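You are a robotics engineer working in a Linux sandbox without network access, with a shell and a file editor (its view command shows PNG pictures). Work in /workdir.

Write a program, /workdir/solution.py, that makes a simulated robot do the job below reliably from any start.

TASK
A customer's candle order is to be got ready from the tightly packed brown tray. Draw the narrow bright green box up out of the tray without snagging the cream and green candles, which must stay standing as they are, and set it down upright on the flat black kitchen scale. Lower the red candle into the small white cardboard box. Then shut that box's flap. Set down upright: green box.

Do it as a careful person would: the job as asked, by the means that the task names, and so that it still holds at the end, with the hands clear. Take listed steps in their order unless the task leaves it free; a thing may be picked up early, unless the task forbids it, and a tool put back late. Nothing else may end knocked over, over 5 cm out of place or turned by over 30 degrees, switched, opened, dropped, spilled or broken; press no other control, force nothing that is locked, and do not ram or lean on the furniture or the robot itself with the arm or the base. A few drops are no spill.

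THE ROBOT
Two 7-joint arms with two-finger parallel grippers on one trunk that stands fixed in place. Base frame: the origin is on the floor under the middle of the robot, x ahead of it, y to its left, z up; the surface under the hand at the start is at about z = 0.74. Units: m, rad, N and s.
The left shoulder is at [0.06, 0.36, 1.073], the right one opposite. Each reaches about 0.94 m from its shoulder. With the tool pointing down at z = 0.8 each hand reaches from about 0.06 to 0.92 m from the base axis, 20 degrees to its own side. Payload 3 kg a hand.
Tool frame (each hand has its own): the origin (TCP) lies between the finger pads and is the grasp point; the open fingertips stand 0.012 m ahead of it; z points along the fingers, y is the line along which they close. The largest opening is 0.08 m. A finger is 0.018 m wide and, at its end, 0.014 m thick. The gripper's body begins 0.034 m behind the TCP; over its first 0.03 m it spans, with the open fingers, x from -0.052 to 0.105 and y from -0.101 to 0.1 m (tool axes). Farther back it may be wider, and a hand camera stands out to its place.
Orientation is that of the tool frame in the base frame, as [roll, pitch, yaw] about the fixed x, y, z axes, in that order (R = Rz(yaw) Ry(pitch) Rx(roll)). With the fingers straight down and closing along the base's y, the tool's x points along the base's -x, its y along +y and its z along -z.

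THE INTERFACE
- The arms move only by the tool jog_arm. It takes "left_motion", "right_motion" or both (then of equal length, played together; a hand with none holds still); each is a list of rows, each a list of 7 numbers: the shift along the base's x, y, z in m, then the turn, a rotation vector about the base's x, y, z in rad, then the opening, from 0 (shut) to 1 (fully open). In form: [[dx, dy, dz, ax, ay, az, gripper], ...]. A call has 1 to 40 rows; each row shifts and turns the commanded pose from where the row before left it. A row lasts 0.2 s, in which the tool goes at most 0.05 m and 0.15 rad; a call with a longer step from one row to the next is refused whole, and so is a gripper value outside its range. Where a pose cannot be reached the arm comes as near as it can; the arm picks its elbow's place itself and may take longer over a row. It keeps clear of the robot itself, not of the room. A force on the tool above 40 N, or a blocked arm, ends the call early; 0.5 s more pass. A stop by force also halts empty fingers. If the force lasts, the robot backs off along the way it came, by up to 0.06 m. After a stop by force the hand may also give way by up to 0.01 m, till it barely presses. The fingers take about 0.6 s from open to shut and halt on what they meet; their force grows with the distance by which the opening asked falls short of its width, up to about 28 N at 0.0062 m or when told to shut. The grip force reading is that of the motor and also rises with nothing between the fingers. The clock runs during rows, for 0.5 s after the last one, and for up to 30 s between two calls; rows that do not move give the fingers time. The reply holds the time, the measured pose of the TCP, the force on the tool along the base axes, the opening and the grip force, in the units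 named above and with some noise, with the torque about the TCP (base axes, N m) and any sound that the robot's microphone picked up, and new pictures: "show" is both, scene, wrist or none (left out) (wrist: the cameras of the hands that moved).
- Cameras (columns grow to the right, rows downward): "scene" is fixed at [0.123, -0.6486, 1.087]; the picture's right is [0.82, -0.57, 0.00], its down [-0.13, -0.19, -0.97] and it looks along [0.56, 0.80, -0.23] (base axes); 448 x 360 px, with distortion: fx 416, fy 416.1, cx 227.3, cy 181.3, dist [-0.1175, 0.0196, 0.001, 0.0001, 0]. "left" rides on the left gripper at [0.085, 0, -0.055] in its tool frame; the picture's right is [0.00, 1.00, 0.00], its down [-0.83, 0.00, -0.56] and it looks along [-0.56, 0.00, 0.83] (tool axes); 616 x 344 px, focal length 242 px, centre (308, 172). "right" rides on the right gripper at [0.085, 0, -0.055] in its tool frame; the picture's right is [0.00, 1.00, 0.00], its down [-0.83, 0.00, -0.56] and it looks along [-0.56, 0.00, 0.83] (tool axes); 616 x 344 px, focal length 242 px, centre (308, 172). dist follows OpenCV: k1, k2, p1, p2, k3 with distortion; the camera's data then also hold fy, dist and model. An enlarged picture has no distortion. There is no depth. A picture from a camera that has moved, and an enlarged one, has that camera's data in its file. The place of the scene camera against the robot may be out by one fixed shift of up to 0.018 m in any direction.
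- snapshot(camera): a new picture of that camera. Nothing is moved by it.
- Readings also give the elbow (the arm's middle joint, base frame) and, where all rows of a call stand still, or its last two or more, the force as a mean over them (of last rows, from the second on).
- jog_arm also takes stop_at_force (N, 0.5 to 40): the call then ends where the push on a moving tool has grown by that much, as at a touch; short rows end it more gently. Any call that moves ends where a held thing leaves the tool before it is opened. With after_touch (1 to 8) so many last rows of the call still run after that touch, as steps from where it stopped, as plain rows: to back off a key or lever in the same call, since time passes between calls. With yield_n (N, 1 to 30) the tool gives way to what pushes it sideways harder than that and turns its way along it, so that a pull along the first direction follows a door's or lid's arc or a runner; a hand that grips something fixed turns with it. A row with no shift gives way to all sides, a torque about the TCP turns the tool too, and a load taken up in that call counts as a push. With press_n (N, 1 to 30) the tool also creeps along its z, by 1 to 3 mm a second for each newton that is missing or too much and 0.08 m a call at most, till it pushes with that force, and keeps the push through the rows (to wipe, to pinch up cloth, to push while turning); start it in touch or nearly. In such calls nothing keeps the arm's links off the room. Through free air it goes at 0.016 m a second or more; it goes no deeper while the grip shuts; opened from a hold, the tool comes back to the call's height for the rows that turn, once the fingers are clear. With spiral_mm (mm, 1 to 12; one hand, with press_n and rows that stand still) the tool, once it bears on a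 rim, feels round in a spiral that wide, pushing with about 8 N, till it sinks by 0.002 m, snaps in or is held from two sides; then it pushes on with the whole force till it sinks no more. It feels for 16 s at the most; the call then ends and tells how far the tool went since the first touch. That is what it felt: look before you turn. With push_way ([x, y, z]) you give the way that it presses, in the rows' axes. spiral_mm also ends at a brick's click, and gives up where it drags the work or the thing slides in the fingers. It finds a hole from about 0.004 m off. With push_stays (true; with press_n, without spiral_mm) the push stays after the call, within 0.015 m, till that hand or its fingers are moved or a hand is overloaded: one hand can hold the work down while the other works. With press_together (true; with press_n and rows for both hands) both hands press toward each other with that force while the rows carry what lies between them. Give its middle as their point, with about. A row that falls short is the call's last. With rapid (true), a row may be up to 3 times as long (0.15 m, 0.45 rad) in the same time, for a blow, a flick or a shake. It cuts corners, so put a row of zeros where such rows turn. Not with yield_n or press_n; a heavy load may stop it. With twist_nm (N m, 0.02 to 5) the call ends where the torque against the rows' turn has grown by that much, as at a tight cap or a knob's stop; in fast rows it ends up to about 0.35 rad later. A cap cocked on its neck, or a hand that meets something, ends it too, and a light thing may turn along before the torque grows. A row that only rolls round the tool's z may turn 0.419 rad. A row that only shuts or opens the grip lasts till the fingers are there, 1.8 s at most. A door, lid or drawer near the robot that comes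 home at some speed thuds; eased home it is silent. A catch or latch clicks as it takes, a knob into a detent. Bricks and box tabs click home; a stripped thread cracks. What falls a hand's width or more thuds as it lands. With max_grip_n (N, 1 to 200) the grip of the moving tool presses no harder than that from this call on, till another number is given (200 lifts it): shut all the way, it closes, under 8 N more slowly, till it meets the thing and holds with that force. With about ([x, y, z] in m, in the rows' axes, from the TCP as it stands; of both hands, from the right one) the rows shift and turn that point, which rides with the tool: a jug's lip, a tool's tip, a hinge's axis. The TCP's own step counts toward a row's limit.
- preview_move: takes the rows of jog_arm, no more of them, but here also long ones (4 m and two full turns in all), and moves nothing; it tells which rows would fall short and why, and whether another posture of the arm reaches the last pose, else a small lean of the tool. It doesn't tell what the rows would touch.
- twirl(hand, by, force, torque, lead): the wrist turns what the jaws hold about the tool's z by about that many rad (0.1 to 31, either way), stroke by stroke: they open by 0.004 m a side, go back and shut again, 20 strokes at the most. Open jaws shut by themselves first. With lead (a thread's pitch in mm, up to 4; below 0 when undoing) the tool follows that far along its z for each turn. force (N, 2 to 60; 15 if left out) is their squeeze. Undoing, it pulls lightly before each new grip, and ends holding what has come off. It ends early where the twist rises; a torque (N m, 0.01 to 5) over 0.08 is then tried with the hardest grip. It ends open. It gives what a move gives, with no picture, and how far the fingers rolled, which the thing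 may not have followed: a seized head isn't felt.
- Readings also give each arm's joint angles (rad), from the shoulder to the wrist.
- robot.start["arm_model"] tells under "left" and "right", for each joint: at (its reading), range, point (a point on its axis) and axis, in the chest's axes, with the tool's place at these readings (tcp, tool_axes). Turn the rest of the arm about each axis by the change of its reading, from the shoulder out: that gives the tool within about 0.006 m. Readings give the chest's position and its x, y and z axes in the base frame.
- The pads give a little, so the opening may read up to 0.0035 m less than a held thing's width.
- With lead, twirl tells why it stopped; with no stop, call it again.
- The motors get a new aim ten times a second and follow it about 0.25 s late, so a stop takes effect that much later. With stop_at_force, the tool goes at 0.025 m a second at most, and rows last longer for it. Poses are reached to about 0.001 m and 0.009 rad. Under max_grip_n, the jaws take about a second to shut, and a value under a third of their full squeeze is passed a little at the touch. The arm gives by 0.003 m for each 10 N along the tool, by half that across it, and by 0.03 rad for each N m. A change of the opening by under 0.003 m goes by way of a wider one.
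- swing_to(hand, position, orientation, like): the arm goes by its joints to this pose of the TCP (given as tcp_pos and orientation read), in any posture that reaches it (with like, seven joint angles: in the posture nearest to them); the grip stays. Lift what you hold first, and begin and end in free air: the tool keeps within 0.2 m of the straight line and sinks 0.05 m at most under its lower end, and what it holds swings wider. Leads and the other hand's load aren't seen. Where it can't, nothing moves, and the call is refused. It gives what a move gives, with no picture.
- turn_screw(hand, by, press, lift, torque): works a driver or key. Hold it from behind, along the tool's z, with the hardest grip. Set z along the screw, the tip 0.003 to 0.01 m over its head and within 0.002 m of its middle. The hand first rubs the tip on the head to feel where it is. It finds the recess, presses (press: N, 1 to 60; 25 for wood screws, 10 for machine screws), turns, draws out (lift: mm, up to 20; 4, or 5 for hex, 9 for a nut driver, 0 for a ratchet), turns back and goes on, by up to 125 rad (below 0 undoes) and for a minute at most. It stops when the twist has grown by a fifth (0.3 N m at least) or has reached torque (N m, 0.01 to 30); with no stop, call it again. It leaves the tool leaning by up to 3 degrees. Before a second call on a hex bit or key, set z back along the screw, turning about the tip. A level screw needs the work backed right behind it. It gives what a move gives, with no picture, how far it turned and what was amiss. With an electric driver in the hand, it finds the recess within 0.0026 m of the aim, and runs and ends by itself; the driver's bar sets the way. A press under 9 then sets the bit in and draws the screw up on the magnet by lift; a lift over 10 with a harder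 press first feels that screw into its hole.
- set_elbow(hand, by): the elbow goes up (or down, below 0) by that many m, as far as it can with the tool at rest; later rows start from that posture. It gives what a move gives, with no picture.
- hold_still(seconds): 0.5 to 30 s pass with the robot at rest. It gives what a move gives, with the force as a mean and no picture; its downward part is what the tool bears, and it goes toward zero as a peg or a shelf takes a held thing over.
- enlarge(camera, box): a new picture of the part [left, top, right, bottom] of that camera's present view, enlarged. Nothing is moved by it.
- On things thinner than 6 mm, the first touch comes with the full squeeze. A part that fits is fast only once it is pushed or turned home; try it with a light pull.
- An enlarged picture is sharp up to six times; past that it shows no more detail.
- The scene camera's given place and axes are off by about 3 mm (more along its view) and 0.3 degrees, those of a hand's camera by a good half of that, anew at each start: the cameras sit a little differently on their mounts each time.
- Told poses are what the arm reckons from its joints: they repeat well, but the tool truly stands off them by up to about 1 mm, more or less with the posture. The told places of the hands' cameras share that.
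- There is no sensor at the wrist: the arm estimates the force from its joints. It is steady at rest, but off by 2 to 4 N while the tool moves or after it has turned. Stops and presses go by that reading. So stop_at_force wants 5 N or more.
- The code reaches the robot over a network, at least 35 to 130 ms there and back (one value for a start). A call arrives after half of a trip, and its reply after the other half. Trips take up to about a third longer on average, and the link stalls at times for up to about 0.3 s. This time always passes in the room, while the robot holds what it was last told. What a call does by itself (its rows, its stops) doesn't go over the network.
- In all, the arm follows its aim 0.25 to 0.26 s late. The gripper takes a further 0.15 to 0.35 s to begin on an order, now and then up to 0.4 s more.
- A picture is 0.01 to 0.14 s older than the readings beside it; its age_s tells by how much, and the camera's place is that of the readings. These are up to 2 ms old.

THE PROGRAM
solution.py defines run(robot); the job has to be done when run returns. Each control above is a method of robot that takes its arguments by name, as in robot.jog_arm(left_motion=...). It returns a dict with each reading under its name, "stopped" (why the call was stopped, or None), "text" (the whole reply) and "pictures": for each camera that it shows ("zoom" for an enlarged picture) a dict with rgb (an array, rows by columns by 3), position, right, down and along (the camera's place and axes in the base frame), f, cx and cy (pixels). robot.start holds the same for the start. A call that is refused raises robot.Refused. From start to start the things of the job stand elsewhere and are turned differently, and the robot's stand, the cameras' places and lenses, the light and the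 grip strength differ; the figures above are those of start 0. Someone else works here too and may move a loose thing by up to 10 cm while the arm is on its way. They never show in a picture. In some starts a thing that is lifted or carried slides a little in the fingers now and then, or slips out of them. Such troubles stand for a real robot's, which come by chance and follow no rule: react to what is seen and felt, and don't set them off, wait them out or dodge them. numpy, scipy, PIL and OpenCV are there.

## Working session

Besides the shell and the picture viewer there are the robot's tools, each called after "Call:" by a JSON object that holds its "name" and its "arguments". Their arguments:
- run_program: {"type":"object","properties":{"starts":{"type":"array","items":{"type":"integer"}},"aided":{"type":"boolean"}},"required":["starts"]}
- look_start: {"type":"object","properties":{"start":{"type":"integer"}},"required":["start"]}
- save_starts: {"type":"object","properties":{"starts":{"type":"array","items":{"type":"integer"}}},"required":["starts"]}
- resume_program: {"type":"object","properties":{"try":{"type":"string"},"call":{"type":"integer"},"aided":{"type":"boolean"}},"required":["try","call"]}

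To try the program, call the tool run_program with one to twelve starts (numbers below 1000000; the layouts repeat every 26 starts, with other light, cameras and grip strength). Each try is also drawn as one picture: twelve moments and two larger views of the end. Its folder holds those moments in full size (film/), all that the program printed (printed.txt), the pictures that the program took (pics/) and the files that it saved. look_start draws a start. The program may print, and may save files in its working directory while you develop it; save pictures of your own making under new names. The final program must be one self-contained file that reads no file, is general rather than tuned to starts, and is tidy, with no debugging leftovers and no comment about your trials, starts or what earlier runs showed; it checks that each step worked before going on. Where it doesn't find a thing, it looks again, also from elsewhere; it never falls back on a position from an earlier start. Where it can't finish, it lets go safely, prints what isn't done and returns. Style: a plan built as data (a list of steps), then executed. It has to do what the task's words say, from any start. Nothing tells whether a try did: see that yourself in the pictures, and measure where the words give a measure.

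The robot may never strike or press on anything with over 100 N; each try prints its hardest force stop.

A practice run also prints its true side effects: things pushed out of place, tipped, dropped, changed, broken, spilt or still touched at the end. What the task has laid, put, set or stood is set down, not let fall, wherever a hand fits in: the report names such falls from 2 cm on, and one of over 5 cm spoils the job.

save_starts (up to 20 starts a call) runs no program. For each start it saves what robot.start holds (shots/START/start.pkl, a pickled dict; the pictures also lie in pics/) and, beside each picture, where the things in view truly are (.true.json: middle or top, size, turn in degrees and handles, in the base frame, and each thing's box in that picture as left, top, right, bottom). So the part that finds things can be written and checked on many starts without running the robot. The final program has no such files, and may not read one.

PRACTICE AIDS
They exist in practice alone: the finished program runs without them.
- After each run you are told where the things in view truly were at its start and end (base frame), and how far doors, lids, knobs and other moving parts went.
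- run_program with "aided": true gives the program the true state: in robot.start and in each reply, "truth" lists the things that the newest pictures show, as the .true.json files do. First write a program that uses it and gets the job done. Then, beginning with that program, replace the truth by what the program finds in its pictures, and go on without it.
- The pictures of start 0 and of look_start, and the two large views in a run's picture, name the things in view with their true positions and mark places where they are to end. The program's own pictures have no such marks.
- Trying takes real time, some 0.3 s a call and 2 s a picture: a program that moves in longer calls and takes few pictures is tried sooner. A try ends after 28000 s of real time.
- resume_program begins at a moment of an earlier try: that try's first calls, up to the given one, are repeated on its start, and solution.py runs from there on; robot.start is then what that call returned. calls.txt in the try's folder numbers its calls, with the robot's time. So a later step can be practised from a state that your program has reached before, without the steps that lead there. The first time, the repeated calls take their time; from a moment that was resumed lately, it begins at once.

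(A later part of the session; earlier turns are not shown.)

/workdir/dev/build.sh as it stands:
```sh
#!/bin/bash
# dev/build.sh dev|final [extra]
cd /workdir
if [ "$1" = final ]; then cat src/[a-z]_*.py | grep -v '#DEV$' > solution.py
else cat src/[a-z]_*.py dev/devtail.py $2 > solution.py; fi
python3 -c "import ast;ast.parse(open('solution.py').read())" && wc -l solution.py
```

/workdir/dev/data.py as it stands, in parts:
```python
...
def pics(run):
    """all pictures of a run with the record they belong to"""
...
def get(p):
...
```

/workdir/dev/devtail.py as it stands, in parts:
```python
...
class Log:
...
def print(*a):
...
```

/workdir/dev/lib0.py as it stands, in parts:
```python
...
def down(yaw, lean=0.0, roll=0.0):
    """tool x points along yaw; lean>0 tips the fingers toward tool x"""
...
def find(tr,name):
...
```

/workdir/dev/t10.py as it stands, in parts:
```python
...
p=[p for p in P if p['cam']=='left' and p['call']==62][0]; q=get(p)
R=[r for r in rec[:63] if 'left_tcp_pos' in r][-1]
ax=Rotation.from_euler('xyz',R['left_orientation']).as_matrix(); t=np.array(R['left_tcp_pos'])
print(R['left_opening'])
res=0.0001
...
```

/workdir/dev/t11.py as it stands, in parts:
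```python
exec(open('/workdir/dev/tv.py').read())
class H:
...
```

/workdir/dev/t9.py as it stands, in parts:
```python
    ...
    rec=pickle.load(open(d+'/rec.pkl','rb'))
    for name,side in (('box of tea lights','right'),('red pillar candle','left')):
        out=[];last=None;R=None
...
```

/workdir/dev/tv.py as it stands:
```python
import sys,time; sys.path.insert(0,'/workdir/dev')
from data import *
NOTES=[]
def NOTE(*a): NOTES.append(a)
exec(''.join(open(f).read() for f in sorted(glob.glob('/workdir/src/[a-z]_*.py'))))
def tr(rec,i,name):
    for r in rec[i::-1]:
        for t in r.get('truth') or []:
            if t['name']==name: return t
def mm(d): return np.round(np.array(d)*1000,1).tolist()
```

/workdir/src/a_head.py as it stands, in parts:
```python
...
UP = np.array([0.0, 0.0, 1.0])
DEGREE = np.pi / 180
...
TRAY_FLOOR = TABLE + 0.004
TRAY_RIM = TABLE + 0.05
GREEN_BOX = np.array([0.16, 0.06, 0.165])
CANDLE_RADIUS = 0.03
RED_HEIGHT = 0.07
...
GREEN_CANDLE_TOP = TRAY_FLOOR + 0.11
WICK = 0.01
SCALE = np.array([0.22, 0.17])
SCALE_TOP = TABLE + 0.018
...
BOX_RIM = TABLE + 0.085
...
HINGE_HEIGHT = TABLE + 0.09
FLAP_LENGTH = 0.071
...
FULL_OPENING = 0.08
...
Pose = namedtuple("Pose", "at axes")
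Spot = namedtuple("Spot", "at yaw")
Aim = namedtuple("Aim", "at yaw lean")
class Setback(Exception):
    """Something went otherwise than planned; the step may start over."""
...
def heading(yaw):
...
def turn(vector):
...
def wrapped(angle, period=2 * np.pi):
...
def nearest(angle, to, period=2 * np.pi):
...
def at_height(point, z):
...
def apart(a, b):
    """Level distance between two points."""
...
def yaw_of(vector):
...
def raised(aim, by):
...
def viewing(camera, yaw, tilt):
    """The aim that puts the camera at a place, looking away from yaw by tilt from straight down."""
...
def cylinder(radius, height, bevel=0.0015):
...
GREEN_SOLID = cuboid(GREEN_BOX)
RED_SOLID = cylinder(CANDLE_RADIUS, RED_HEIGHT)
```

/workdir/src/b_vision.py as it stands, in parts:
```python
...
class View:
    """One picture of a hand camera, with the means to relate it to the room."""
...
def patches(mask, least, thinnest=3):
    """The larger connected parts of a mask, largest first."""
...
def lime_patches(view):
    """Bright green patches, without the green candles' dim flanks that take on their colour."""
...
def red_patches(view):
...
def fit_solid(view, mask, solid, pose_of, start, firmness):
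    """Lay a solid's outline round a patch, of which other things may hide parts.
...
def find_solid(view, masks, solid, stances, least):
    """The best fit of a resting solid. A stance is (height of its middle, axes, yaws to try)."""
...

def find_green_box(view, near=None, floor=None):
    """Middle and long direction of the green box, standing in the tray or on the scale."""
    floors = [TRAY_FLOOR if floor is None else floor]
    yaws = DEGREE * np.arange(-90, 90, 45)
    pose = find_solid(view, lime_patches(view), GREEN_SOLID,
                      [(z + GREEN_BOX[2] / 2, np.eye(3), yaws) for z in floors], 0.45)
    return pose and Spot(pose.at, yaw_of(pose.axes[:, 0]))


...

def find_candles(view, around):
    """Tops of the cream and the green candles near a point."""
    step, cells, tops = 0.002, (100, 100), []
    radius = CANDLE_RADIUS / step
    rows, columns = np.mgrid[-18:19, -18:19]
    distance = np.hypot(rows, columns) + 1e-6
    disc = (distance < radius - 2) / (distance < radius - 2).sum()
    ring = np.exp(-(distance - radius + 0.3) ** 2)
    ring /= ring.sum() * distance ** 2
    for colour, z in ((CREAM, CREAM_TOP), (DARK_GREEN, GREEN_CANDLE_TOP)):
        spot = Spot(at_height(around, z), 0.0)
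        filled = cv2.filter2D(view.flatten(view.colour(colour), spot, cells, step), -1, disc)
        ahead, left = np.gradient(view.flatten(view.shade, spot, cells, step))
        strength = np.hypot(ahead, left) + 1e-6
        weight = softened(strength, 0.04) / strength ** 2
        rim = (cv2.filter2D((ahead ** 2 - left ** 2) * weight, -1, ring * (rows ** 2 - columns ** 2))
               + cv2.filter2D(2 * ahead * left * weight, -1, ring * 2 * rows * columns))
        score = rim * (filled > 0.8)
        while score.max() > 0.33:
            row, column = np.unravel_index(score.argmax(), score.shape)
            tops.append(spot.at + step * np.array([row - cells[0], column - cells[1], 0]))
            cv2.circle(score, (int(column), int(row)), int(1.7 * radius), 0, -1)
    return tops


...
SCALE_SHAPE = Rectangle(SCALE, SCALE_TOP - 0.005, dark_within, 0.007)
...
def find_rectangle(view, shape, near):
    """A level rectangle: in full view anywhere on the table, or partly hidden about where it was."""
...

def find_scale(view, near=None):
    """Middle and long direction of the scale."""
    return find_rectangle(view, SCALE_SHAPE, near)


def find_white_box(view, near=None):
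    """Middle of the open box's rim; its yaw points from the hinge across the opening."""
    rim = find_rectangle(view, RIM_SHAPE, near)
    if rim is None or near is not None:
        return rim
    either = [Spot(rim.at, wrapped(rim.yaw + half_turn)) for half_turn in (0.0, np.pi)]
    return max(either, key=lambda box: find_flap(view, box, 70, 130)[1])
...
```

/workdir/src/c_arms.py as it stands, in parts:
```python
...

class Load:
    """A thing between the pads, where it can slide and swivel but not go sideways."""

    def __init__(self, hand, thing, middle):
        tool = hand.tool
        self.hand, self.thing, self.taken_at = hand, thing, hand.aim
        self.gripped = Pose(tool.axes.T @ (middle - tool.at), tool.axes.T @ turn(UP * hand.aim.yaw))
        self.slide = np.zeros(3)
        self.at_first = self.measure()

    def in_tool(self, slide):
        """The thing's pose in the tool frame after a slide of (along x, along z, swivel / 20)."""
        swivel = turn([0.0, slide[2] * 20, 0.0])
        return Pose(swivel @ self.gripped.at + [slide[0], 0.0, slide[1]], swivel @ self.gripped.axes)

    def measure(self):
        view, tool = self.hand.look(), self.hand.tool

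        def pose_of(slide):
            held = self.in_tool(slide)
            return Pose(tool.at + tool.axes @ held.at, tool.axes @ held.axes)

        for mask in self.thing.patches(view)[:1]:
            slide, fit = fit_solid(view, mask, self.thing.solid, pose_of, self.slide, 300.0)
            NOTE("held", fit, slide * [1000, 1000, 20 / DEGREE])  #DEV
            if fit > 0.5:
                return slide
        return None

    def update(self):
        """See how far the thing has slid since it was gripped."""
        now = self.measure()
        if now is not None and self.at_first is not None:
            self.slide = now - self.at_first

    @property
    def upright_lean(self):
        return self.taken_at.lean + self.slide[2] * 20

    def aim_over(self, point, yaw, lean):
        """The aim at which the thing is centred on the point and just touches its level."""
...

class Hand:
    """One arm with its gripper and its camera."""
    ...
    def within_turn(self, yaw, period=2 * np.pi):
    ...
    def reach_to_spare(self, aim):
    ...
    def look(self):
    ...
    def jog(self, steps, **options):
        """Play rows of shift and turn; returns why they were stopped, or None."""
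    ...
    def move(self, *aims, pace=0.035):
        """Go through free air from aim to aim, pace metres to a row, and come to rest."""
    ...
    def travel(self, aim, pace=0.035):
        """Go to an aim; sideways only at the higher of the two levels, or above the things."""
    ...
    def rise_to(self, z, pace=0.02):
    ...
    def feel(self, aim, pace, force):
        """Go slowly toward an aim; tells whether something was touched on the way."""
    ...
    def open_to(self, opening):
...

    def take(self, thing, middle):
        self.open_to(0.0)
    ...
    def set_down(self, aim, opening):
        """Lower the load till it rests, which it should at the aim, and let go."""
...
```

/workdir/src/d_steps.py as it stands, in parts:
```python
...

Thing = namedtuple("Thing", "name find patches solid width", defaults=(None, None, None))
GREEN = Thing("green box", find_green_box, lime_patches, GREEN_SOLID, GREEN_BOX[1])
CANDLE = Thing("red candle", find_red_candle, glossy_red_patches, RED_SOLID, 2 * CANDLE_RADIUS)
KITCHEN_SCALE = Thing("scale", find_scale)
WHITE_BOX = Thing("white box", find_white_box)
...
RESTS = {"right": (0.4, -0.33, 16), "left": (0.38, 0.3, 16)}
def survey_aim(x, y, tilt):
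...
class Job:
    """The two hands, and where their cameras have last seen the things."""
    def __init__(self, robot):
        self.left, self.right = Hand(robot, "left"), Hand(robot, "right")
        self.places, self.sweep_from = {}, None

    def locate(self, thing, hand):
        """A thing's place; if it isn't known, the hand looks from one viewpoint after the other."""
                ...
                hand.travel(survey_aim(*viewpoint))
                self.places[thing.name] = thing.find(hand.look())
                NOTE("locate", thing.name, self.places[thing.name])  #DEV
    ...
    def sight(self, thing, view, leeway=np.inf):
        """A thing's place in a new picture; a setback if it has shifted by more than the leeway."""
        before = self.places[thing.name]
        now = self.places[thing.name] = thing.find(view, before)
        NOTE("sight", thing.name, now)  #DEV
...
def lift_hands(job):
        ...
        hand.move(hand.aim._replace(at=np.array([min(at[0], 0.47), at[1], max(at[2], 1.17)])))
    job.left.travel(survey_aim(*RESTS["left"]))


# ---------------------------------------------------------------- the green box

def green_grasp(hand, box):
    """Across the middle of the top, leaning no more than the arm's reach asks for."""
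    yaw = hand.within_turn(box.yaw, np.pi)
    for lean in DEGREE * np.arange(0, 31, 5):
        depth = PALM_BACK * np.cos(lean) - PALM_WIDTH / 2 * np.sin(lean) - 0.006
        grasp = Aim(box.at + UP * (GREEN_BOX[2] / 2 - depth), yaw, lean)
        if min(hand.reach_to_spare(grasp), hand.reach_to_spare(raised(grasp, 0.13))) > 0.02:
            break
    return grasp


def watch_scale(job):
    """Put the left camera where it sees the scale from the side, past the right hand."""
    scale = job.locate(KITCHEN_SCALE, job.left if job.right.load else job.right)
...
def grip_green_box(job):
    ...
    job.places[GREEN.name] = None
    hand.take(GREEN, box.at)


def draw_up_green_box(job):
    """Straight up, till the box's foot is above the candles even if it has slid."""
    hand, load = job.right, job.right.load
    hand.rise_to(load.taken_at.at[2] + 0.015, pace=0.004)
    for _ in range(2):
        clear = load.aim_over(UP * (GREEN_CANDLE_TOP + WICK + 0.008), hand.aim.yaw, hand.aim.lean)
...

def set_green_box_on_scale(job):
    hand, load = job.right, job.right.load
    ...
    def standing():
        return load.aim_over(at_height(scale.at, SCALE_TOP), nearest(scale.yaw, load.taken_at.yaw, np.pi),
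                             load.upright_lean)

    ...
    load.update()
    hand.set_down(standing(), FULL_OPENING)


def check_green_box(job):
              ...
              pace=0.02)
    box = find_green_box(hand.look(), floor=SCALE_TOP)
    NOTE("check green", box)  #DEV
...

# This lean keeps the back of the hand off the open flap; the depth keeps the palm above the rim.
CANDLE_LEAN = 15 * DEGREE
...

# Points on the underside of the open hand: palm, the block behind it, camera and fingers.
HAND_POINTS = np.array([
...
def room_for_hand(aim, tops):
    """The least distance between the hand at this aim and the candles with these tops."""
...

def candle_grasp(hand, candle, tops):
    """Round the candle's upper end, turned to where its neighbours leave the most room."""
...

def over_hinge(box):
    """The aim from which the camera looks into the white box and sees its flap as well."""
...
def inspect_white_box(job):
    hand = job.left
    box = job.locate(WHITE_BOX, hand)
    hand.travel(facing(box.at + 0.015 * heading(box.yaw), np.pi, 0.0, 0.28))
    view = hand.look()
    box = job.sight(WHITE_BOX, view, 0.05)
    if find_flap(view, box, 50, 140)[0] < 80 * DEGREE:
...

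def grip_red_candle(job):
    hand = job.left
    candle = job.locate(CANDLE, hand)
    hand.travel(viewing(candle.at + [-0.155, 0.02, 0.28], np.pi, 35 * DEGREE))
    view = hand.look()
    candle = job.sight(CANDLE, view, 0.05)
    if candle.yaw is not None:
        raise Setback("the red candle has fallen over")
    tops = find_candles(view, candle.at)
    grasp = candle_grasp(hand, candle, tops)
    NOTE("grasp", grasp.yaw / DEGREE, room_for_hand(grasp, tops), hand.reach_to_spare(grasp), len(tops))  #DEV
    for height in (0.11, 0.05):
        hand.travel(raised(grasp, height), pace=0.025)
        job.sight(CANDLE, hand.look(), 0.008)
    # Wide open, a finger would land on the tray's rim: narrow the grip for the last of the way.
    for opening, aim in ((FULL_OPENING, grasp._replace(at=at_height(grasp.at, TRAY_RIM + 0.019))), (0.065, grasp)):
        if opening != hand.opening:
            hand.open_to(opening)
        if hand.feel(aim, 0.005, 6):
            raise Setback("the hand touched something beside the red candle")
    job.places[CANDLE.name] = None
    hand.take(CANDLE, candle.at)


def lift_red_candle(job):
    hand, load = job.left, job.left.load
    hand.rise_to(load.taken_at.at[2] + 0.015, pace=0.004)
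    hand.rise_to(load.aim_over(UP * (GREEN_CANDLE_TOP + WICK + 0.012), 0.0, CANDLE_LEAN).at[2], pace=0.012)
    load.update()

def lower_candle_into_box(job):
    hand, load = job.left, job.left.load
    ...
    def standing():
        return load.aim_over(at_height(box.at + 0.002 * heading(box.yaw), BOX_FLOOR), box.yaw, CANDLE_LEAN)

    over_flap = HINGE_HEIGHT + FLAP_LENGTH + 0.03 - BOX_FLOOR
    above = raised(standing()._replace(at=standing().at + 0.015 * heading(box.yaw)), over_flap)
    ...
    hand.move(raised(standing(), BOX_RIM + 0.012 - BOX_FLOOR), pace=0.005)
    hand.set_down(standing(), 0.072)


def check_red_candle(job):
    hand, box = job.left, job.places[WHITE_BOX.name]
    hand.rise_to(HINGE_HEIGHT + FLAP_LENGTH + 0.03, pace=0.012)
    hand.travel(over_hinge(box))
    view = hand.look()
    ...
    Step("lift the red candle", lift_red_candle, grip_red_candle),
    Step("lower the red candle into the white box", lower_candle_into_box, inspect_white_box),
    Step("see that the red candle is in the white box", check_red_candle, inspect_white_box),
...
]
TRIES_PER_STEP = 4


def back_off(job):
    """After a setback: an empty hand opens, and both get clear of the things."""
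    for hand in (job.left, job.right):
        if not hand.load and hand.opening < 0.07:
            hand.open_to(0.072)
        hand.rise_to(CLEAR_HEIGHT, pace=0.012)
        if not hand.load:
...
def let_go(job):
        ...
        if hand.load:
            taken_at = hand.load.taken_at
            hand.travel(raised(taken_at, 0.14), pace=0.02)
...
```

```bash
cd /workdir && cat > dev/t12.py <<'EOF'
exec(open('/workdir/dev/tv.py').read())
def tool_at(rec,i,side):
    R=[r for r in rec[:i+1] if side+'_tcp_pos' in r][-1]
    return Pose(np.array(R[side+'_tcp_pos']),Rotation.from_euler('xyz',R[side+'_orientation']).as_matrix()),R[side+'_opening']
for run in sorted(os.path.basename(d) for d in glob.glob('/workdir/runs/00[78]_*')):
    P,rec=pics(run)
    for thing,name,side in ((GREEN,'box of tea lights','right'),(CANDLE,'red pillar candle','left')):
        res={k:[] for k in('z','xz','xyz')}; g=None
        for p in P:
            if p['cam']!=side: continue
            tool,w=tool_at(rec,p['call'],side)
            if not 0.055<w<0.062: g=None; continue
            t=tr(rec,p['call'],name); v=View(get(p))
            first=g is None
            if first:
                yaw=yaw_of(tool.axes[:,1])+np.pi/2
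                at=tool.axes.T@(np.array(t['centre'])-tool.at); at[1]=0
                g=Pose(at,tool.axes.T@turn(UP*yaw)); down=tool.axes.T@-UP; base={}; last={}
            m=thing.patches(v)[0]
            for k,B in (('z',down[None]),('xz',np.eye(3)[[0,2]]),('xyz',np.eye(3))):
                f=lambda n:Pose(tool.at+tool.axes@(g.at+n@B),tool.axes@g.axes)
                n,q=fit_solid(v,m,thing.solid,f,np.zeros(len(B)) if first else last[k],300.)
                if first: base[k]=n
                last[k]=n
                res[k].append('%s%.0f(%.2f)'%('|' if first else '',1000*((n-(0 if first else base[k]))@B)@down,q))
        for k in res:
            if res[k]: print(run,name[-6:],k.ljust(3),' '.join(res[k]))
EOF
python3 dev/t12.py
```

```text
007_start1 lights z   |-1(0.86) -0(0.92) -0(0.92) -0(0.95) -0(0.94)
007_start1 lights xz  |-1(0.86) -0(0.92) -0(0.92) -0(0.95) -0(0.91)
007_start1 lights xyz |-1(0.86) 0(0.93) 0(0.93) -0(0.95) -0(0.91)
007_start1 candle z   |1(0.84) |1(0.83) 0(0.85) -1(0.79) -1(0.79) -1(0.73) -1(0.71)
007_start1 candle xz  |1(0.75) |0(0.74) 0(0.78) -1(0.82) -1(0.81) -1(0.83) -1(0.82)
007_start1 candle xyz |1(0.90) |1(0.95) 0(0.95) -1(0.97) -1(0.97) -1(0.96) -1(0.95)
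007_start11 lights z   |0(0.33)
007_start11 lights xz  |-9(1.00)
007_start11 lights xyz |1(1.00)
008_start11 lights z   |6(0.34) -0(0.46) -0(0.54) -0(0.48) -0(0.56)
008_start11 lights xz  |-19(0.75) -4(0.74) -3(0.74) -2(0.75) 1(0.74)
008_start11 lights xyz |6(0.66) 8(-0.11) 9(-0.15) 9(-0.15) 9(-0.16)
008_start11 candle z   |1(0.91) 0(0.93)
008_start11 candle xz  |0(0.93) 0(0.96)
008_start11 candle xyz |1(0.97) 0(0.97)
008_start30 lights z   |2(0.83) -0(0.85) -0(0.86) 0(0.87) 0(0.82)
008_start30 lights xz  |2(0.84) -0(0.86) -0(0.86) 0(0.87) 0(0.88)
008_start30 lights xyz |2(0.91) 0(0.95) -0(0.95) 0(0.94) 0(0.94)
008_start30 candle z   |3(0.65) -1(0.71) -1(0.57) -2(0.55) -2(0.70) -2(0.68)
008_start30 candle xz  |2(0.78) 0(0.87) -1(0.69) -1(0.68) -1(0.83) -1(0.84)
008_start30 candle xyz |2(0.78) 0(0.87) -0(0.96) -1(0.96) -1(0.96) -1(0.97)
008_start31 lights z   |1(0.87) 0(0.89) 0(0.90) 0(0.89) 0(0.85)
008_start31 lights xz  |1(0.88) 0(0.89) 0(0.91) 0(0.90) 0(0.89)
008_start31 lights xyz |1(0.88) -2(0.81) -3(0.78) 0(0.90) 0(0.89)
008_start31 candle z   |-0(0.87) 0(0.88) 1(0.73) 1(0.71) 0(0.67) 0(0.63)
008_start31 candle xz  |-0(0.87) -0(0.77) 0(0.70) 0(0.70) -1(0.73) -1(0.70)
008_start31 candle xyz |-0(0.92) 0(0.98) 0(0.86) 0(0.86) -0(0.88) -0(0.88)
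008_start32 lights z   |2(0.88) 15(0.90) 15(0.80) 15(0.79) 16(0.80)
008_start32 lights xz  |2(0.87) 15(0.92) 15(0.81) 15(0.79) 16(0.81)
008_start32 lights xyz |2(0.89) 16(0.98) 16(0.97) 17(0.96) 16(0.92)
008_start32 candle z   |2(0.63) -1(0.76) 0(0.55) 0(0.56) -0(0.61) -1(0.61)
008_start32 candle xz  |2(0.90) -1(0.96) 0(0.78) -0(0.75) -0(0.81) -0(0.79)
008_start32 candle xyz |2(0.91) -1(0.97) 0(0.79) 0(0.79) -0(0.81) -0(0.81)
008_start33 lights z   |2(0.83) -0(0.92) -0(0.88) -0(0.86) -0(0.88)
008_start33 lights xz  |2(0.89) -0(0.93) -0(0.93) -0(0.90) -0(0.88)
008_start33 lights xyz |-2(0.66) 4(0.94) 4(0.95) 4(0.90) 0(0.70)
008_start33 candle z   |2(0.74) -1(0.78) 1(0.63) 1(0.63) -2(0.59) -2(0.60)
008_start33 candle xz  |1(0.83) -0(0.95) -1(0.74) -1(0.75) -1(0.81) -1(0.81)
008_start33 candle xyz |1(0.84) -0(0.96) -0(0.82) -0(0.82) -1(0.85) -1(0.85)
008_start34 lights z   |-2(0.86) -0(0.87) -0(0.87) 1(0.86) -0(0.87)
008_start34 lights xz  |-2(0.87) -0(0.87) -0(0.88) 1(0.86) -0(0.87)
008_start34 lights xyz |-2(0.89) 0(0.94) 0(0.94) 1(0.92) -0(0.95)
008_start34 candle z   |1(0.71) -0(0.78) 1(0.63) 2(0.63) 2(0.53) 2(0.54)
008_start34 candle xz  |0(0.64) -0(0.73) -2(0.59) -2(0.61) -0(0.68) -0(0.69)
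008_start34 candle xyz |1(0.82) -1(0.94) 0(0.79) 0(0.76) 0(0.81) 0(0.81)
```

```bash
cd /workdir && cp -r src src_v1 && python3 - <<'EOF'
import re
def sub(path, old, new, count=1):
    s=open(path).read(); assert s.count(old)>=1, (path, old[:60]); open(path,'w').write(s.replace(old,new) if count==0 else s.replace(old,new,count))
def between(path, a, b, new):
    s=open(path).read(); i=s.index(a); j=s.index(b,i) if b else len(s); open(path,'w').write(s[:i]+new+s[j:])

# ---- vision: finders get the places known so far
V='src/b_vision.py'
between(V,'def find_green_box','def find_candles','''def find_green_box(view, known):
    """Middle and long direction of the green box, standing in the tray or on the scale."""
    masks, yaws, scale = lime_patches(view), DEGREE * np.arange(-90, 90, 45), known.get("scale")
    pose = find_solid(view, masks, GREEN_SOLID, [(TRAY_FLOOR + GREEN_BOX[2] / 2, np.eye(3), yaws)], 0.45)
    if scale and (pose is None or apart(pose.at, scale.at) < SCALE[1] / 2):
        pose = find_solid(view, masks, GREEN_SOLID, [(SCALE_TOP + GREEN_BOX[2] / 2, np.eye(3), yaws)], 0.45)
        pose = pose if pose and apart(pose.at, scale.at) < SCALE[0] / 2 else None
    return pose and Spot(pose.at, yaw_of(pose.axes[:, 0]))


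def find_red_candle(view, known):
    """Middle of the red candle; its yaw is None while it stands, else that of its axis."""
    masks = red_patches(view)
    standing = (TRAY_FLOOR + RED_HEIGHT / 2, np.eye(3), [0.0])
    lying = (TRAY_FLOOR + CANDLE_RADIUS, ON_ITS_SIDE, DEGREE * np.arange(-90, 90, 45))
    pose = (find_solid(view, masks, RED_SOLID, [standing], 0.8)
            or find_solid(view, masks, RED_SOLID, [standing, lying], 0.45))
    return pose and Spot(pose.at, None if pose.axes[2, 2] > 0.5 else yaw_of(pose.axes[:, 2]))


''')
sub(V,'''def find_scale(view, near=None):
    """Middle and long direction of the scale."""
    return find_rectangle(view, SCALE_SHAPE, near)''','''def find_scale(view, known):
    """Middle and long direction of the scale."""
    return find_rectangle(view, SCALE_SHAPE, known.get("scale"))''')
sub(V,'''def find_white_box(view, near=None):
    """Middle of the open box's rim; its yaw points from the hinge across the opening."""
''','''def find_white_box(view, known):
    """Middle of the open box's rim; its yaw points from the hinge across the opening."""
    near = known.get("white box")
''')
sub('src/a_head.py','''RED_SOLID = cylinder(CANDLE_RADIUS, RED_HEIGHT)
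''','''RED_SOLID = cylinder(CANDLE_RADIUS, RED_HEIGHT)
ON_ITS_SIDE = turn([0.0, np.pi / 2, 0.0])
''')

# ---- arms
A='src/c_arms.py'
between(A,'class Load:','class Hand:','''class Load:
    """A thing between the pads, where it may slide downward. The hand keeps its lean meanwhile."""

    def __init__(self, hand, thing, pose):
        self.hand, self.thing, self.taken_at = hand, thing, hand.aim
        back = turn(-UP * hand.aim.yaw)
        self.shape = thing.solid @ (back @ pose.axes).T
        self.offset = back @ (pose.at - hand.tool.at) * (1, 0, 1)
        self.level_in_tool = hand.tool.axes.T @ back.T
        self.width, self.slide = np.ptp(self.shape[:, 1]), 0.0
        self.at_first = self.measure()

    def measure(self):
        view, tool = self.hand.look(), self.hand.tool
        axes = tool.axes @ self.level_in_tool

        def pose_of(slide):
            return Pose(tool.at + axes @ (self.offset - UP * slide), axes)

        for mask in self.thing.patches(view)[:1]:
            (slide,), fit = fit_solid(view, mask, self.shape, pose_of, [self.slide], 300.0)
            NOTE("held", fit, slide * 1000)  #DEV
            if fit > 0.25:
                return slide
        return None

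    def update(self):
        """See how far the thing has slid since it was gripped."""
        now = self.measure()
        if now is not None and self.at_first is not None:
            self.slide = max(now - self.at_first, 0.0)

    @property
    def hang(self):
        """How far the thing's foot is below the pads."""
        return self.slide - self.offset[2] - self.shape[:, 2].min()

    def aim_over(self, point, yaw):
        """The aim at which the thing's foot is centred on the point."""
        return Aim(point - self.offset[0] * heading(yaw) + UP * self.hang, yaw, self.taken_at.lean)


''')
between(A,'    def take(self',None,'''    def take(self, thing, pose):
        self.open_to(0.0)
        load = Load(self, thing, pose)
        if abs(self.width - load.width) > 0.006:
            raise Setback(f"the fingers have not closed on the {thing.name}")
        self.load = load

    def release(self):
        self.open_to(min(max(self.width + 0.008, 0.066), FULL_OPENING))

    def lower_to(self, aim, pace=0.003):
        """Lower the load till it rests or the aim is reached; tells whether it rests."""
        for leeway in (0.017, 0.034):
            touched = self.feel(aim, pace, 6)
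            NOTE("touch", touched, 1000 * (self.tool.at[2] - aim.at[2]))  #DEV
            if self.tool.at[2] - aim.at[2] < leeway:
                return touched
        raise Setback(f"something is in the way of the {self.load.thing.name}")

    def put_back(self):
        """Stand the load where it was taken from."""
        rest = raised(self.load.taken_at, self.load.slide)
        self.travel(rest._replace(at=at_height(rest.at, self.tool.at[2])), pace=0.02)
        self.lower_to(raised(rest, -0.009), 0.005)
        self.release()


''')

# ---- steps
S='src/d_steps.py'
sub(S,'''Thing = namedtuple("Thing", "name find patches solid width", defaults=(None, None, None))
GREEN = Thing("green box", find_green_box, lime_patches, GREEN_SOLID, GREEN_BOX[1])
CANDLE = Thing("red candle", find_red_candle, glossy_red_patches, RED_SOLID, 2 * CANDLE_RADIUS)''','''Thing = namedtuple("Thing", "name find patches solid", defaults=(None, None))
GREEN = Thing("green box", find_green_box, lime_patches, GREEN_SOLID)
CANDLE = Thing("red candle", find_red_candle, glossy_red_patches, RED_SOLID)''')
sub(S,'self.places, self.sweep_from = {}, None','self.places, self.blocked_yaws, self.new_grips_left, self.sweep_from = {}, [], 2, None')
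sub(S,'thing.find(hand.look())','thing.find(hand.look(), self.places)')
sub(S,'thing.find(view, before)','thing.find(view, self.places)')
sub(S,'''    job.left.travel(survey_aim(*RESTS["left"]))

''','''    job.left.travel(survey_aim(*RESTS["left"]))


def draw_up(job, hand):
    """Straight up, till the load's foot is above the candles; a load that has slid is taken anew."""
    load = hand.load
    hand.rise_to(load.taken_at.at[2] + 0.015, pace=0.004)
    for _ in range(2):
        hand.rise_to(GREEN_CANDLE_TOP + WICK + 0.008 + load.hang, pace=0.01)
        load.update()
        if load.slide < 0.003:
            return
        if load.slide > 0.008 and job.new_grips_left:
            job.new_grips_left -= 1
            hand.put_back()
            raise Setback(f"the {load.thing.name} has slid in the fingers")

''')
sub(S,'hand.take(GREEN, box.at)','hand.take(GREEN, Pose(box.at, turn(UP * hand.aim.yaw)))')
between(S,'def draw_up_green_box','def set_green_box_on_scale','''def draw_up_green_box(job):
    draw_up(job, job.right)


''')
sub(S,'''        return load.aim_over(at_height(scale.at, SCALE_TOP), nearest(scale.yaw, load.taken_at.yaw, np.pi),
                             load.upright_lean)''','''        return load.aim_over(at_height(scale.at, SCALE_TOP), nearest(scale.yaw, load.taken_at.yaw, np.pi))''')
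sub(S,'''    hand.set_down(standing(), FULL_OPENING)
''','''    if not hand.lower_to(raised(standing(), -0.009)):
        raise Setback("nothing is under the green box")
    hand.open_to(FULL_OPENING)
''')
sub(S,'find_green_box(hand.look(), floor=SCALE_TOP)','find_green_box(hand.look(), job.places)')
between(S,'# This lean keeps','# Points on the underside','''# This lean keeps the back of the hand off the open flap; the depth leaves the wick clear of the palm.
CANDLE_LEAN = 15 * DEGREE
CANDLE_DEPTH = 0.023

''')
between(S,'def candle_grasp','def over_hinge','''def candle_grasp(job, candle, tops):
    """The aim and the candle's axes in the grip, turned to where its neighbours leave the most room."""
    if candle.yaw is None:
        at = candle.at + UP * (RED_HEIGHT / 2 - CANDLE_DEPTH)
        grasps = [(Aim(at, yaw, CANDLE_LEAN), np.eye(3)) for yaw in DEGREE * np.arange(80, 261, 2)]
    else:
        across, end_to_end = candle.at + UP * 0.005, candle.at + UP * 0.015
        grasps = [(Aim(at, job.left.within_turn(candle.yaw + quarters * np.pi / 2), CANDLE_LEAN),
                   turn(UP * candle.yaw) @ ON_ITS_SIDE) for quarters, at in enumerate((across, end_to_end) * 2)]

    def merit(grasp):
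        aim = grasp[0]
        blocked = sum(abs(wrapped(aim.yaw - yaw, np.pi)) < 15 * DEGREE for yaw in job.blocked_yaws)
        return (min(room_for_hand(aim, tops), job.left.reach_to_spare(aim))
                - 0.002 * abs(aim.yaw - np.pi) - 0.03 * blocked)

    return max(grasps, key=merit)


''')
between(S,'def grip_red_candle','def lower_candle_into_box','''def grip_red_candle(job):
    hand = job.left
    candle = job.locate(CANDLE, hand)
    hand.travel(viewing(candle.at + [-0.155, 0.02, 0.28], np.pi, 35 * DEGREE))
    view = hand.look()
    candle = job.sight(CANDLE, view, 0.05)
    tops = find_candles(view, candle.at)
    grasp, axes = candle_grasp(job, candle, tops)
    NOTE("grasp", grasp.yaw / DEGREE, room_for_hand(grasp, tops), hand.reach_to_spare(grasp), len(tops))  #DEV
    for height in (0.12, 0.06):
        hand.travel(raised(grasp, height), pace=0.025)
        job.sight(CANDLE, hand.look(), 0.008)
    # Wide open, a finger would land on the tray's rim: narrow the grip for the last of the way.
    if not hand.feel(grasp._replace(at=at_height(grasp.at, TRAY_RIM + 0.019)), 0.005, 6):
        hand.open_to(np.ptp(RED_SOLID @ axes.T @ heading(grasp.yaw + np.pi / 2)) + 0.006)
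        hand.feel(grasp, 0.004, 6)
    if hand.tool.at[2] - grasp.at[2] > (0.014 if candle.yaw is None else 0.005):
        job.blocked_yaws.append(grasp.yaw)
        raise Setback("the hand touched something beside the red candle")
    job.places[CANDLE.name] = None
    hand.take(CANDLE, Pose(candle.at, axes))


def lift_red_candle(job):
    draw_up(job, job.left)


''')
sub(S,'box.yaw, CANDLE_LEAN)\n\n    over_flap','box.yaw)\n\n    over_flap')
sub(S,'''    hand.set_down(standing(), 0.072)
''','''    # The palm has to stay above the rim, and so has the fingers' flare when they are far apart.
    lowest = max(standing().at[2] - 0.009, BOX_RIM - (0.026 if load.width < 0.065 else 0.017))
    hand.lower_to(standing()._replace(at=at_height(standing().at, lowest)))
    hand.ease_grip()
    hand.release()
''')
sub(A,'''    def release(self):''','''    def ease_grip(self):
        """Hold so lightly that the load glides down whatever is left of its way."""
        self.load = None
        self.jog(np.zeros((6, 6)), max_grip_n=1)
        self.look()  #DEV
        self.jog(np.zeros((1, 6)), max_grip_n=200)  #DEV

    def release(self):''')
sub(S,'''    hand, box = job.left, job.places[WHITE_BOX.name]
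    hand.rise_to(HINGE_HEIGHT + FLAP_LENGTH + 0.03, pace=0.012)
    hand.travel(over_hinge(box))''','''    hand = job.left
    hand.rise_to(HINGE_HEIGHT + FLAP_LENGTH + 0.03, pace=0.012)
    hand.travel(over_hinge(job.locate(WHITE_BOX, hand)))''')
sub(S,'lower_candle_into_box, inspect_white_box)','lower_candle_into_box, check_red_candle)')
sub(S,'TRIES_PER_STEP = 4','TRIES_PER_STEP = 5')
sub(S,'''        if not hand.load and hand.opening < 0.07:
            hand.open_to(0.072)
''','''        if not hand.load and hand.opening == 0:
            hand.release()
''')
between(S,'            taken_at = hand.load.taken_at','    back_off(job)\n\n\ndef run','''            hand.put_back()
''')
EOF
dev/build.sh dev
```

```text
1024 solution.py
```

Call:
{"name": "run_program", "arguments": {"starts": [35,36], "aided": true}}

```text
start 35: the program ran to its end; ended at 12 s after 10 calls; force stops 0; side effects: none; picture: runs/009_start35/film.png
truly, at the start (base frame, m): box of tea lights middle [0.76, -0.14, 0.826], turned -90.0 degrees; kitchen scale middle [0.53, -0.25, 0.749], turned 0.0 degrees; red pillar candle middle [0.76, -0.015, 0.779], turned -90.0 degrees; small white box inside top [0.495, 0.065, 0.743], turned -82.0 degrees; small white box front flap middle [0.45, 0.059, 0.864], turned to 92.0 degrees (shut 0.0, open 150.0); cream pillar candle middle [0.692, -0.09, 0.789], turned -90.0 degrees; cream pillar candle middle [0.852, -0.061, 0.789], turned -107.0 degrees; sewing machine winder spindle middle [0.69, 0.304, 1.046], turned to -0.0 degrees (shut 0.0, open 360.0); sewing machine bobbin winder middle [0.69, 0.312, 1.043], slid to 0.0 (shut 0.0, open 0.012); sewing machine stitch dial middle [0.637, 0.323, 0.98], turned to 0.0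 degrees (shut 0.0, open 144.0); sewing machine hand wheel middle [0.715, 0.241, 0.98], turned to -0.0 degrees (shut 0.0, open 360.0); sewing machine reverse button middle [0.647, 0.281, 0.875], slid to -0.0 (shut 0.0, open 0.003); green pillar candle middle [0.692, -0.224, 0.799], turned -90.0 degrees; kitchen scale tare button middle [0.585, -0.336, 0.759], slid to -0.0 (shut 0.0, open 0.002); sewing machine start and stop button middle [0.644, 0.326, 0.875], slid to -0.0 (shut 0.0, open 0.003); flat packet middle [0.512, -0.065, 0.749], turned -81.0 degrees
truly, at the end (base frame, m): box of tea lights middle [0.76, -0.14, 0.826], turned -90.0 degrees; kitchen scale middle [0.53, -0.25, 0.749], turned 0.0 degrees; red pillar candle middle [0.76, -0.015, 0.779], turned -90.0 degrees; small white box inside top [0.495, 0.065, 0.743], turned -82.0 degrees; small white box front flap middle [0.45, 0.059, 0.864], turned to 92.0 degrees (shut 0.0, open 150.0); cream pillar candle middle [0.692, -0.09, 0.789], turned -90.0 degrees; cream pillar candle middle [0.852, -0.061, 0.789], turned -107.0 degrees; small white box middle [0.495, 0.065, 0.782], turned -82.0 degrees; flat packet middle [0.512, -0.065, 0.749], turned -81.0 degrees; cream pillar candle middle [0.692, -0.157, 0.789], turned -90.0 degrees; green pillar candle middle [0.692, -0.224, 0.799], turned -90.0 degrees; sewing machine hand wheel middle [0.715, 0.241, 0.98], turned to -0.0 degrees (shut 0.0, open 360.0); sewing machine stitch dial middle [0.637, 0.323, 0.98], turned to 0.0 degrees (shut 0.0, open 144.0); sewing machine reverse button middle [0.647, 0.281, 0.875], slid to -0.0 (shut 0.0, open 0.003); sewing machine winder spindle middle [0.69, 0.304, 1.046], turned to -0.0 degrees (shut 0.0, open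 360.0); small brown carton left flap middle [0.727, 0.225, 0.885], turned to 100.1 degrees (shut 0.0, open 150.0)
truly, parts that move: small white box front flap turns from 0 (shut) to 150 (open) degrees: 92 at the start, 92 to 92 on the way, 92 at the end; sewing machine winder spindle turns from 0 (shut) to 360 (open) degrees: -0 at the start, -0 to -0 on the way, -0 at the end; sewing machine bobbin winder slides from 0 (shut) to 12 (open) mm: 0 at the start, 0 to 0 on the way, 0 at the end; sewing machine stitch dial turns from 0 (shut) to 144 (open) degrees: 0 at the start, 0 to 0 on the way, 0 at the end; sewing machine hand wheel turns from 0 (shut) to 360 (open) degrees: -0 at the start, -0 to -0 on the way, -0 at the end; sewing machine reverse button slides from 0 (shut) to 3 (open) mm: -0 at the start, -0 to -0 on the way, -0 at the end; kitchen scale tare button slides from 0 (shut) to 2 (open) mm: -0 at the start, -0 to -0 on the way, -0 at the end; sewing machine start and stop button slides from 0 (shut) to 3 (open) mm: -0 at the start, -0 to -0 on the way, -0 at the end
find the scale: the left hand falls short of its aim
find the scale: the left hand falls short of its aim
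find the scale: the left hand falls short of its aim
find the scale: the left hand falls short of its aim
find the scale: the left hand falls short of its aim
not done: find the scale; grip the green box; draw the green box up out of the tray; set the green box upright on the scale; see that the green box stands on the scale; find the white box open; grip the red candle; lift the red candle; lower the red candle into the white box; see that the red candle is in the white box; reach behind the flap; shut the flap; see that the flap is shut; take the hands clear

start 36: the program ran to its end; ended at 123 s after 79 calls; force stops 0; side effects: none; picture: runs/009_start36/film.png
truly, at the start (base frame, m): box of tea lights middle [0.76, -0.09, 0.826], turned -90.0 degrees; kitchen scale middle [0.53, -0.2, 0.749], turned 0.0 degrees; red pillar candle middle [0.76, 0.035, 0.779], turned -90.0 degrees; small white box inside top [0.495, 0.115, 0.743], turned -82.0 degrees; small white box front flap middle [0.45, 0.109, 0.864], turned to 92.0 degrees (shut 0.0, open 150.0); cream pillar candle middle [0.669, -0.016, 0.789], turned -160.0 degrees; cream pillar candle middle [0.828, -0.04, 0.789], turned -90.0 degrees; sewing machine winder spindle middle [0.69, 0.354, 1.046], turned to -0.0 degrees (shut 0.0, open 360.0); sewing machine stitch dial middle [0.637, 0.373, 0.98], turned to 0.0 degrees (shut 0.0, open 144.0); sewing machine bobbin winder middle [0.69, 0.362, 1.043], slid to 0.0 (shut 0.0, open 0.012); sewing machine hand wheel middle [0.715, 0.291, 0.98], turned to -0.0 degrees (shut 0.0, open 360.0); sewing machine reverse button middle [0.647, 0.331, 0.875], slid to -0.0 (shut 0.0, open 0.003); sewing machine start and stop button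 middle [0.644, 0.376, 0.875], slid to -0.0 (shut 0.0, open 0.003); small brown carton left flap middle [0.727, 0.275, 0.885], turned to 100.1 degrees (shut 0.0, open 150.0); sewing machine power switch middle [0.672, 0.295, 0.825], slid to 0.0 (shut 0.0, open 0.014); sewing machine middle [0.694, 0.496, 0.908], turned -86.0 degrees
truly, at the end (base frame, m): box of tea lights middle [0.538, -0.203, 0.84], turned -91.0 degrees; kitchen scale middle [0.53, -0.2, 0.749], turned 0.0 degrees; red pillar candle middle [0.497, 0.116, 0.778], turned 109.0 degrees; small white box front flap middle [0.487, 0.114, 0.832], turned to -0.0 degrees (shut 0.0, open 150.0); cream pillar candle middle [0.669, -0.016, 0.789], turned -160.0 degrees; cream pillar candle middle [0.828, -0.04, 0.789], turned -90.0 degrees; sewing machine winder spindle middle [0.69, 0.354, 1.046], turned to -0.0 degrees (shut 0.0, open 360.0); sewing machine bobbin winder middle [0.69, 0.362, 1.043], slid to 0.0 (shut 0.0, open 0.012); sewing machine hand wheel middle [0.715, 0.291, 0.98], turned to -0.0 degrees (shut 0.0, open 360.0); small brown carton left flap middle [0.727, 0.275, 0.885], turned to 100.1 degrees (shut 0.0, open 150.0); sewing machine power switch middle [0.672, 0.295, 0.825], slid to 0.0 (shut 0.0, open 0.014); sewing machine plug middle [0.533, 0.403, 0.761], turned 20.0 degrees; kitchen scale tare button middle [0.585, -0.286, 0.759], slid to -0.0 (shut 0.0, open 0.002); sewing machine middle [0.694, 0.496, 0.908], turned -86.0 degrees; keyboard Z key middle [0.623, -0.342, 0.759], slid to -0.0 (shut 0.0, open 0.003); keyboard X key middle [0.623, -0.361, 0.759], slid to -0.0 (shut 0.0, open 0.003)
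truly, parts that move: small white box front flap turns from 0 (shut) to 150 (open) degrees: 92 at the start, -0 to 92 on the way, -0 at the end; sewing machine winder spindle turns from 0 (shut) to 360 (open) degrees: -0 at the start, -0 to -0 on the way, -0 at the end; sewing machine stitch dial turns from 0 (shut) to 144 (open) degrees: 0 at the start, 0 to 0 on the way, 0 at the end; sewing machine bobbin winder slides from 0 (shut) to 12 (open) mm: 0 at the start, 0 to 0 on the way, 0 at the end; sewing machine hand wheel turns from 0 (shut) to 360 (open) degrees: -0 at the start, -0 to -0 on the way, -0 at the end; sewing machine reverse button slides from 0 (shut) to 3 (open) mm: -0 at the start, -0 to -0 on the way, -0 at the end; sewing machine start and stop button slides from 0 (shut) to 3 (open) mm: -0 at the start, -0 to -0 on the way, -0 at the end; small brown carton left flap turns from 0 (shut) to 150 (open) degrees: 100.1 at the start, 100.1 to 100.1 on the way, 100.1 at the end
done: the green box stands on the scale, the red candle is in the white box, its flap is shut
```

```bash
cd /workdir && cut -c1-220 runs/009_start35/log.txt | head -24; sed -n '/STEP grip the red/,/STEP reach behind/p' runs/009_start36/log.txt | cut -c1-240
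```

```text
0 star 0.0    [('ea lights', ([0.76, -0.14, 0.826], -90.0, 0)), ('hen scale', ([0.53, -0.25, 0.749], 0.0, 0)), ('ar candle', ([0.76, -0.015, 0.779], -90.0, 0)), ('ront flap', ([0.45, 0.059, 0.864], 92.0))]
    STEP lift the hands
1 jog_ 1.1 l [0.4693, 0.1879, 1.1704] w0.0800 F[0.6, 0.2, 0.3]   
2 jog_ 2.7 r [0.4698, -0.2234, 1.1701] w0.0800 F[-0.2, 0.3, 0.9]   [('white box', ([0.495, 0.065, 0.782], -82.0, 0))]
3 jog_ 4.4 l [0.444, 0.3002, 1.1211] w0.0800 F[3.1, -0.1, -0.4]   
    STEP find the scale
4 jog_ 6.0 r [0.5163, -0.1198, 1.1226] w0.0800 F[0.8, -0.6, 1.1]   
5 snap  right   
    rectangle 0.720
    locate scale (0.5360 -0.2545 0.753 | -91.6)
6 jog_ 9.2 l [0.4452, -0.0269, 1.0586] w0.0800 F[1.1, 2.7, 1.3]   
    PRINT find the scale: the left hand falls short of its aim
    STEP find the scale
7 jog_ 10.0 l [0.4455, -0.0264, 1.0586] w0.0800 F[1.2, 2.0, 1.2]   
    PRINT find the scale: the left hand falls short of its aim
    STEP find the scale
8 jog_ 10.7 l [0.4455, -0.0265, 1.0586] w0.0800 F[1.2, 2.1, 1.2]   
    PRINT find the scale: the left hand falls short of its aim
    STEP find the scale
9 jog_ 11.5 l [0.4455, -0.0264, 1.0585] w0.0800 F[1.5, 1.8, 1.1]   
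    PRINT find the scale: the left hand falls short of its aim
    STEP find the scale
10 jog_ 12.3 l [0.4455, -0.0265, 1.0586] w0.0800 F[1.6, 1.9, 0.8]   
    PRINT find the scale: the left hand falls short of its aim
    STEP grip the red candle
37 jog_ 52.4 l [0.5971, 0.1398, 1.1101] w0.0802 F[-0.4, -1.4, -1.4]   
38 snap  left   
    solid 0.936
    locate red candle (0.7632 0.0356 0.779 | -)
39 jog_ 54.2 l [0.6936, 0.0557, 1.0049] w0.0802 F[-0.2, -0.5, -0.4]   
40 snap  left   
    solid 0.965
    sight red candle (0.7628 0.0354 0.779 | -)
    grasp 170.000 0.020 0.073 4
41 jog_ 56.5 l [0.763, 0.0359, 0.9116] w0.0802 F[-0.2, -0.8, -0.3]   
42 snap  left   
    solid 0.974
    sight red candle (0.7624 0.0351 0.779 | -)
43 jog_ 58.0 l [0.7627, 0.0355, 0.8513] w0.0802 F[0.8, -0.1, 0.1]   
44 snap  left   
    solid 0.981
    sight red candle (0.7619 0.0352 0.779 | -)
45 jog_ 60.6 l [0.7631, 0.0351, 0.8088] w0.0802 F[-1.0, -0.2, -1.1]   
46 jog_ 62.4 l [0.7631, 0.0351, 0.8088] w0.0661 F[-1.0, -0.1, -1.2]   
47 jog_ 64.1 l [0.7626, 0.0357, 0.7911] w0.0661 F[0.8, 0.5, -0.2]   
48 jog_ 66.0 l [0.7626, 0.0357, 0.7913] w0.0589 F[0.8, 0.6, -0.2]   [('ar candle', ([0.76, 0.036, 0.779], -90.0, 0))]
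49 snap  left   
    held 0.873 1.808
    STEP lift the red candle
50 jog_ 67.7 l [0.7624, 0.0361, 0.8066] w0.0589 F[0.0, 0.0, -1.8]   [('ar candle', ([0.76, 0.036, 0.794], -90.0, 0))]
51 jog_ 70.8 l [0.7627, 0.0358, 0.9188] w0.0589 F[1.0, 0.0, -1.6]   [('ar candle', ([0.76, 0.036, 0.907], -90.0, 0))]
52 snap  left   
    held 0.889 0.960
    STEP lower the red candle into the white box
53 jog_ 76.5 l [0.5128, 0.1175, 0.9793] w0.0589 F[3.3, -2.7, -1.9]   [('ar candle', ([0.515, 0.118, 0.967], 108.0, 0))]
54 snap  left   
    rectangle 0.613
    sight white box (0.4928 0.1152 0.825 | 8.3)
55 snap  left   
    held 0.978 1.455
56 jog_ 78.7 l [0.495, 0.115, 0.8919] w0.0589 F[2.7, -2.2, -1.9]   [('ar candle', ([0.497, 0.115, 0.88], 108.0, 0))]
57 snap  left   
    rectangle 0.517
    sight white box (0.4923 0.1151 0.825 | 8.3)
58 snap  left   
    held 0.934 1.594
59 jog_ 80.1 l [0.4943, 0.1158, 0.8843] w0.0589 F[2.9, -1.7, -1.7]   [('ar candle', ([0.497, 0.116, 0.872], 108.0, 0))]
60 jog_ 86.7 l [0.4939, 0.1158, 0.8002] w0.0589 F[0.6, -0.9, -2.4]   [('ar candle', ([0.496, 0.116, 0.788], 109.0, 0))]
    touch False 1.200
61 jog_ 88.9 l [0.4947, 0.1162, 0.7999] w0.0593 F[0.5, -0.8, -2.3]   [('ar candle', ([0.497, 0.116, 0.788], 109.0, 0))]
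62 snap  left   
63 jog_ 90.2 l [0.4947, 0.1162, 0.8003] w0.0589 F[0.6, -0.3, -2.6]   
64 jog_ 92.0 l [0.4947, 0.1162, 0.8003] w0.0669 F[0.9, -0.5, -0.6]   [('ar candle', ([0.497, 0.116, 0.778], 109.0, 0))]
    STEP see that the red candle is in the white box
65 jog_ 94.9 l [0.4937, 0.1152, 0.9311] w0.0669 F[0.3, -0.5, -1.2]   
66 jog_ 97.3 l [0.4378, 0.1079, 0.9816] w0.0669 F[-0.3, -0.2, -0.2]   
67 snap  left   
    rectangle 0.832
    sight white box (0.4917 0.1156 0.825 | 8.3)
    STEP reach behind the flap
```

```bash
cd /workdir && cat > dev/ed.py <<'EOF'
def sub(path, old, new, count=1):
    s=open(path).read(); assert s.count(old)>=1, (path, old[:60]); open(path,'w').write(s.replace(old,new) if count==0 else s.replace(old,new,count))
def between(path, a, b, new):
    s=open(path).read(); i=s.index(a); j=s.index(b,i) if b else len(s); open(path,'w').write(s[:i]+new+s[j:])
H,V,A,S='src/a_head.py','src/b_vision.py','src/c_arms.py','src/d_steps.py'
EOF
cat > /tmp/probe.py <<'EOF'

def run(robot):
    global _LOG
    _LOG = Log(robot)
    job = Job(_LOG); hand = job.left
    hand.opening = 0.0
    for k in range(2):
        t = hand.feel(raised(hand.aim, -0.012), 0.001, 5)
        hand.look()
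        print("touch", t, hand.tool.at)
    hand.rise_to(0.803)
    for lean in (12, 9, 6):
        a = hand.aim
        hand.move(Aim(at_height(a.at + 0.002*heading(a.yaw), 0.803), a.yaw, lean*DEGREE))
        hand.look()
        t = hand.feel(raised(hand.aim, -0.016), 0.001, 5)
        hand.look()
        print("touch", lean, t, hand.tool.at)
        hand.rise_to(0.803)
EOF
dev/build.sh dev /tmp/probe.py
```

```text
1043 solution.py
```

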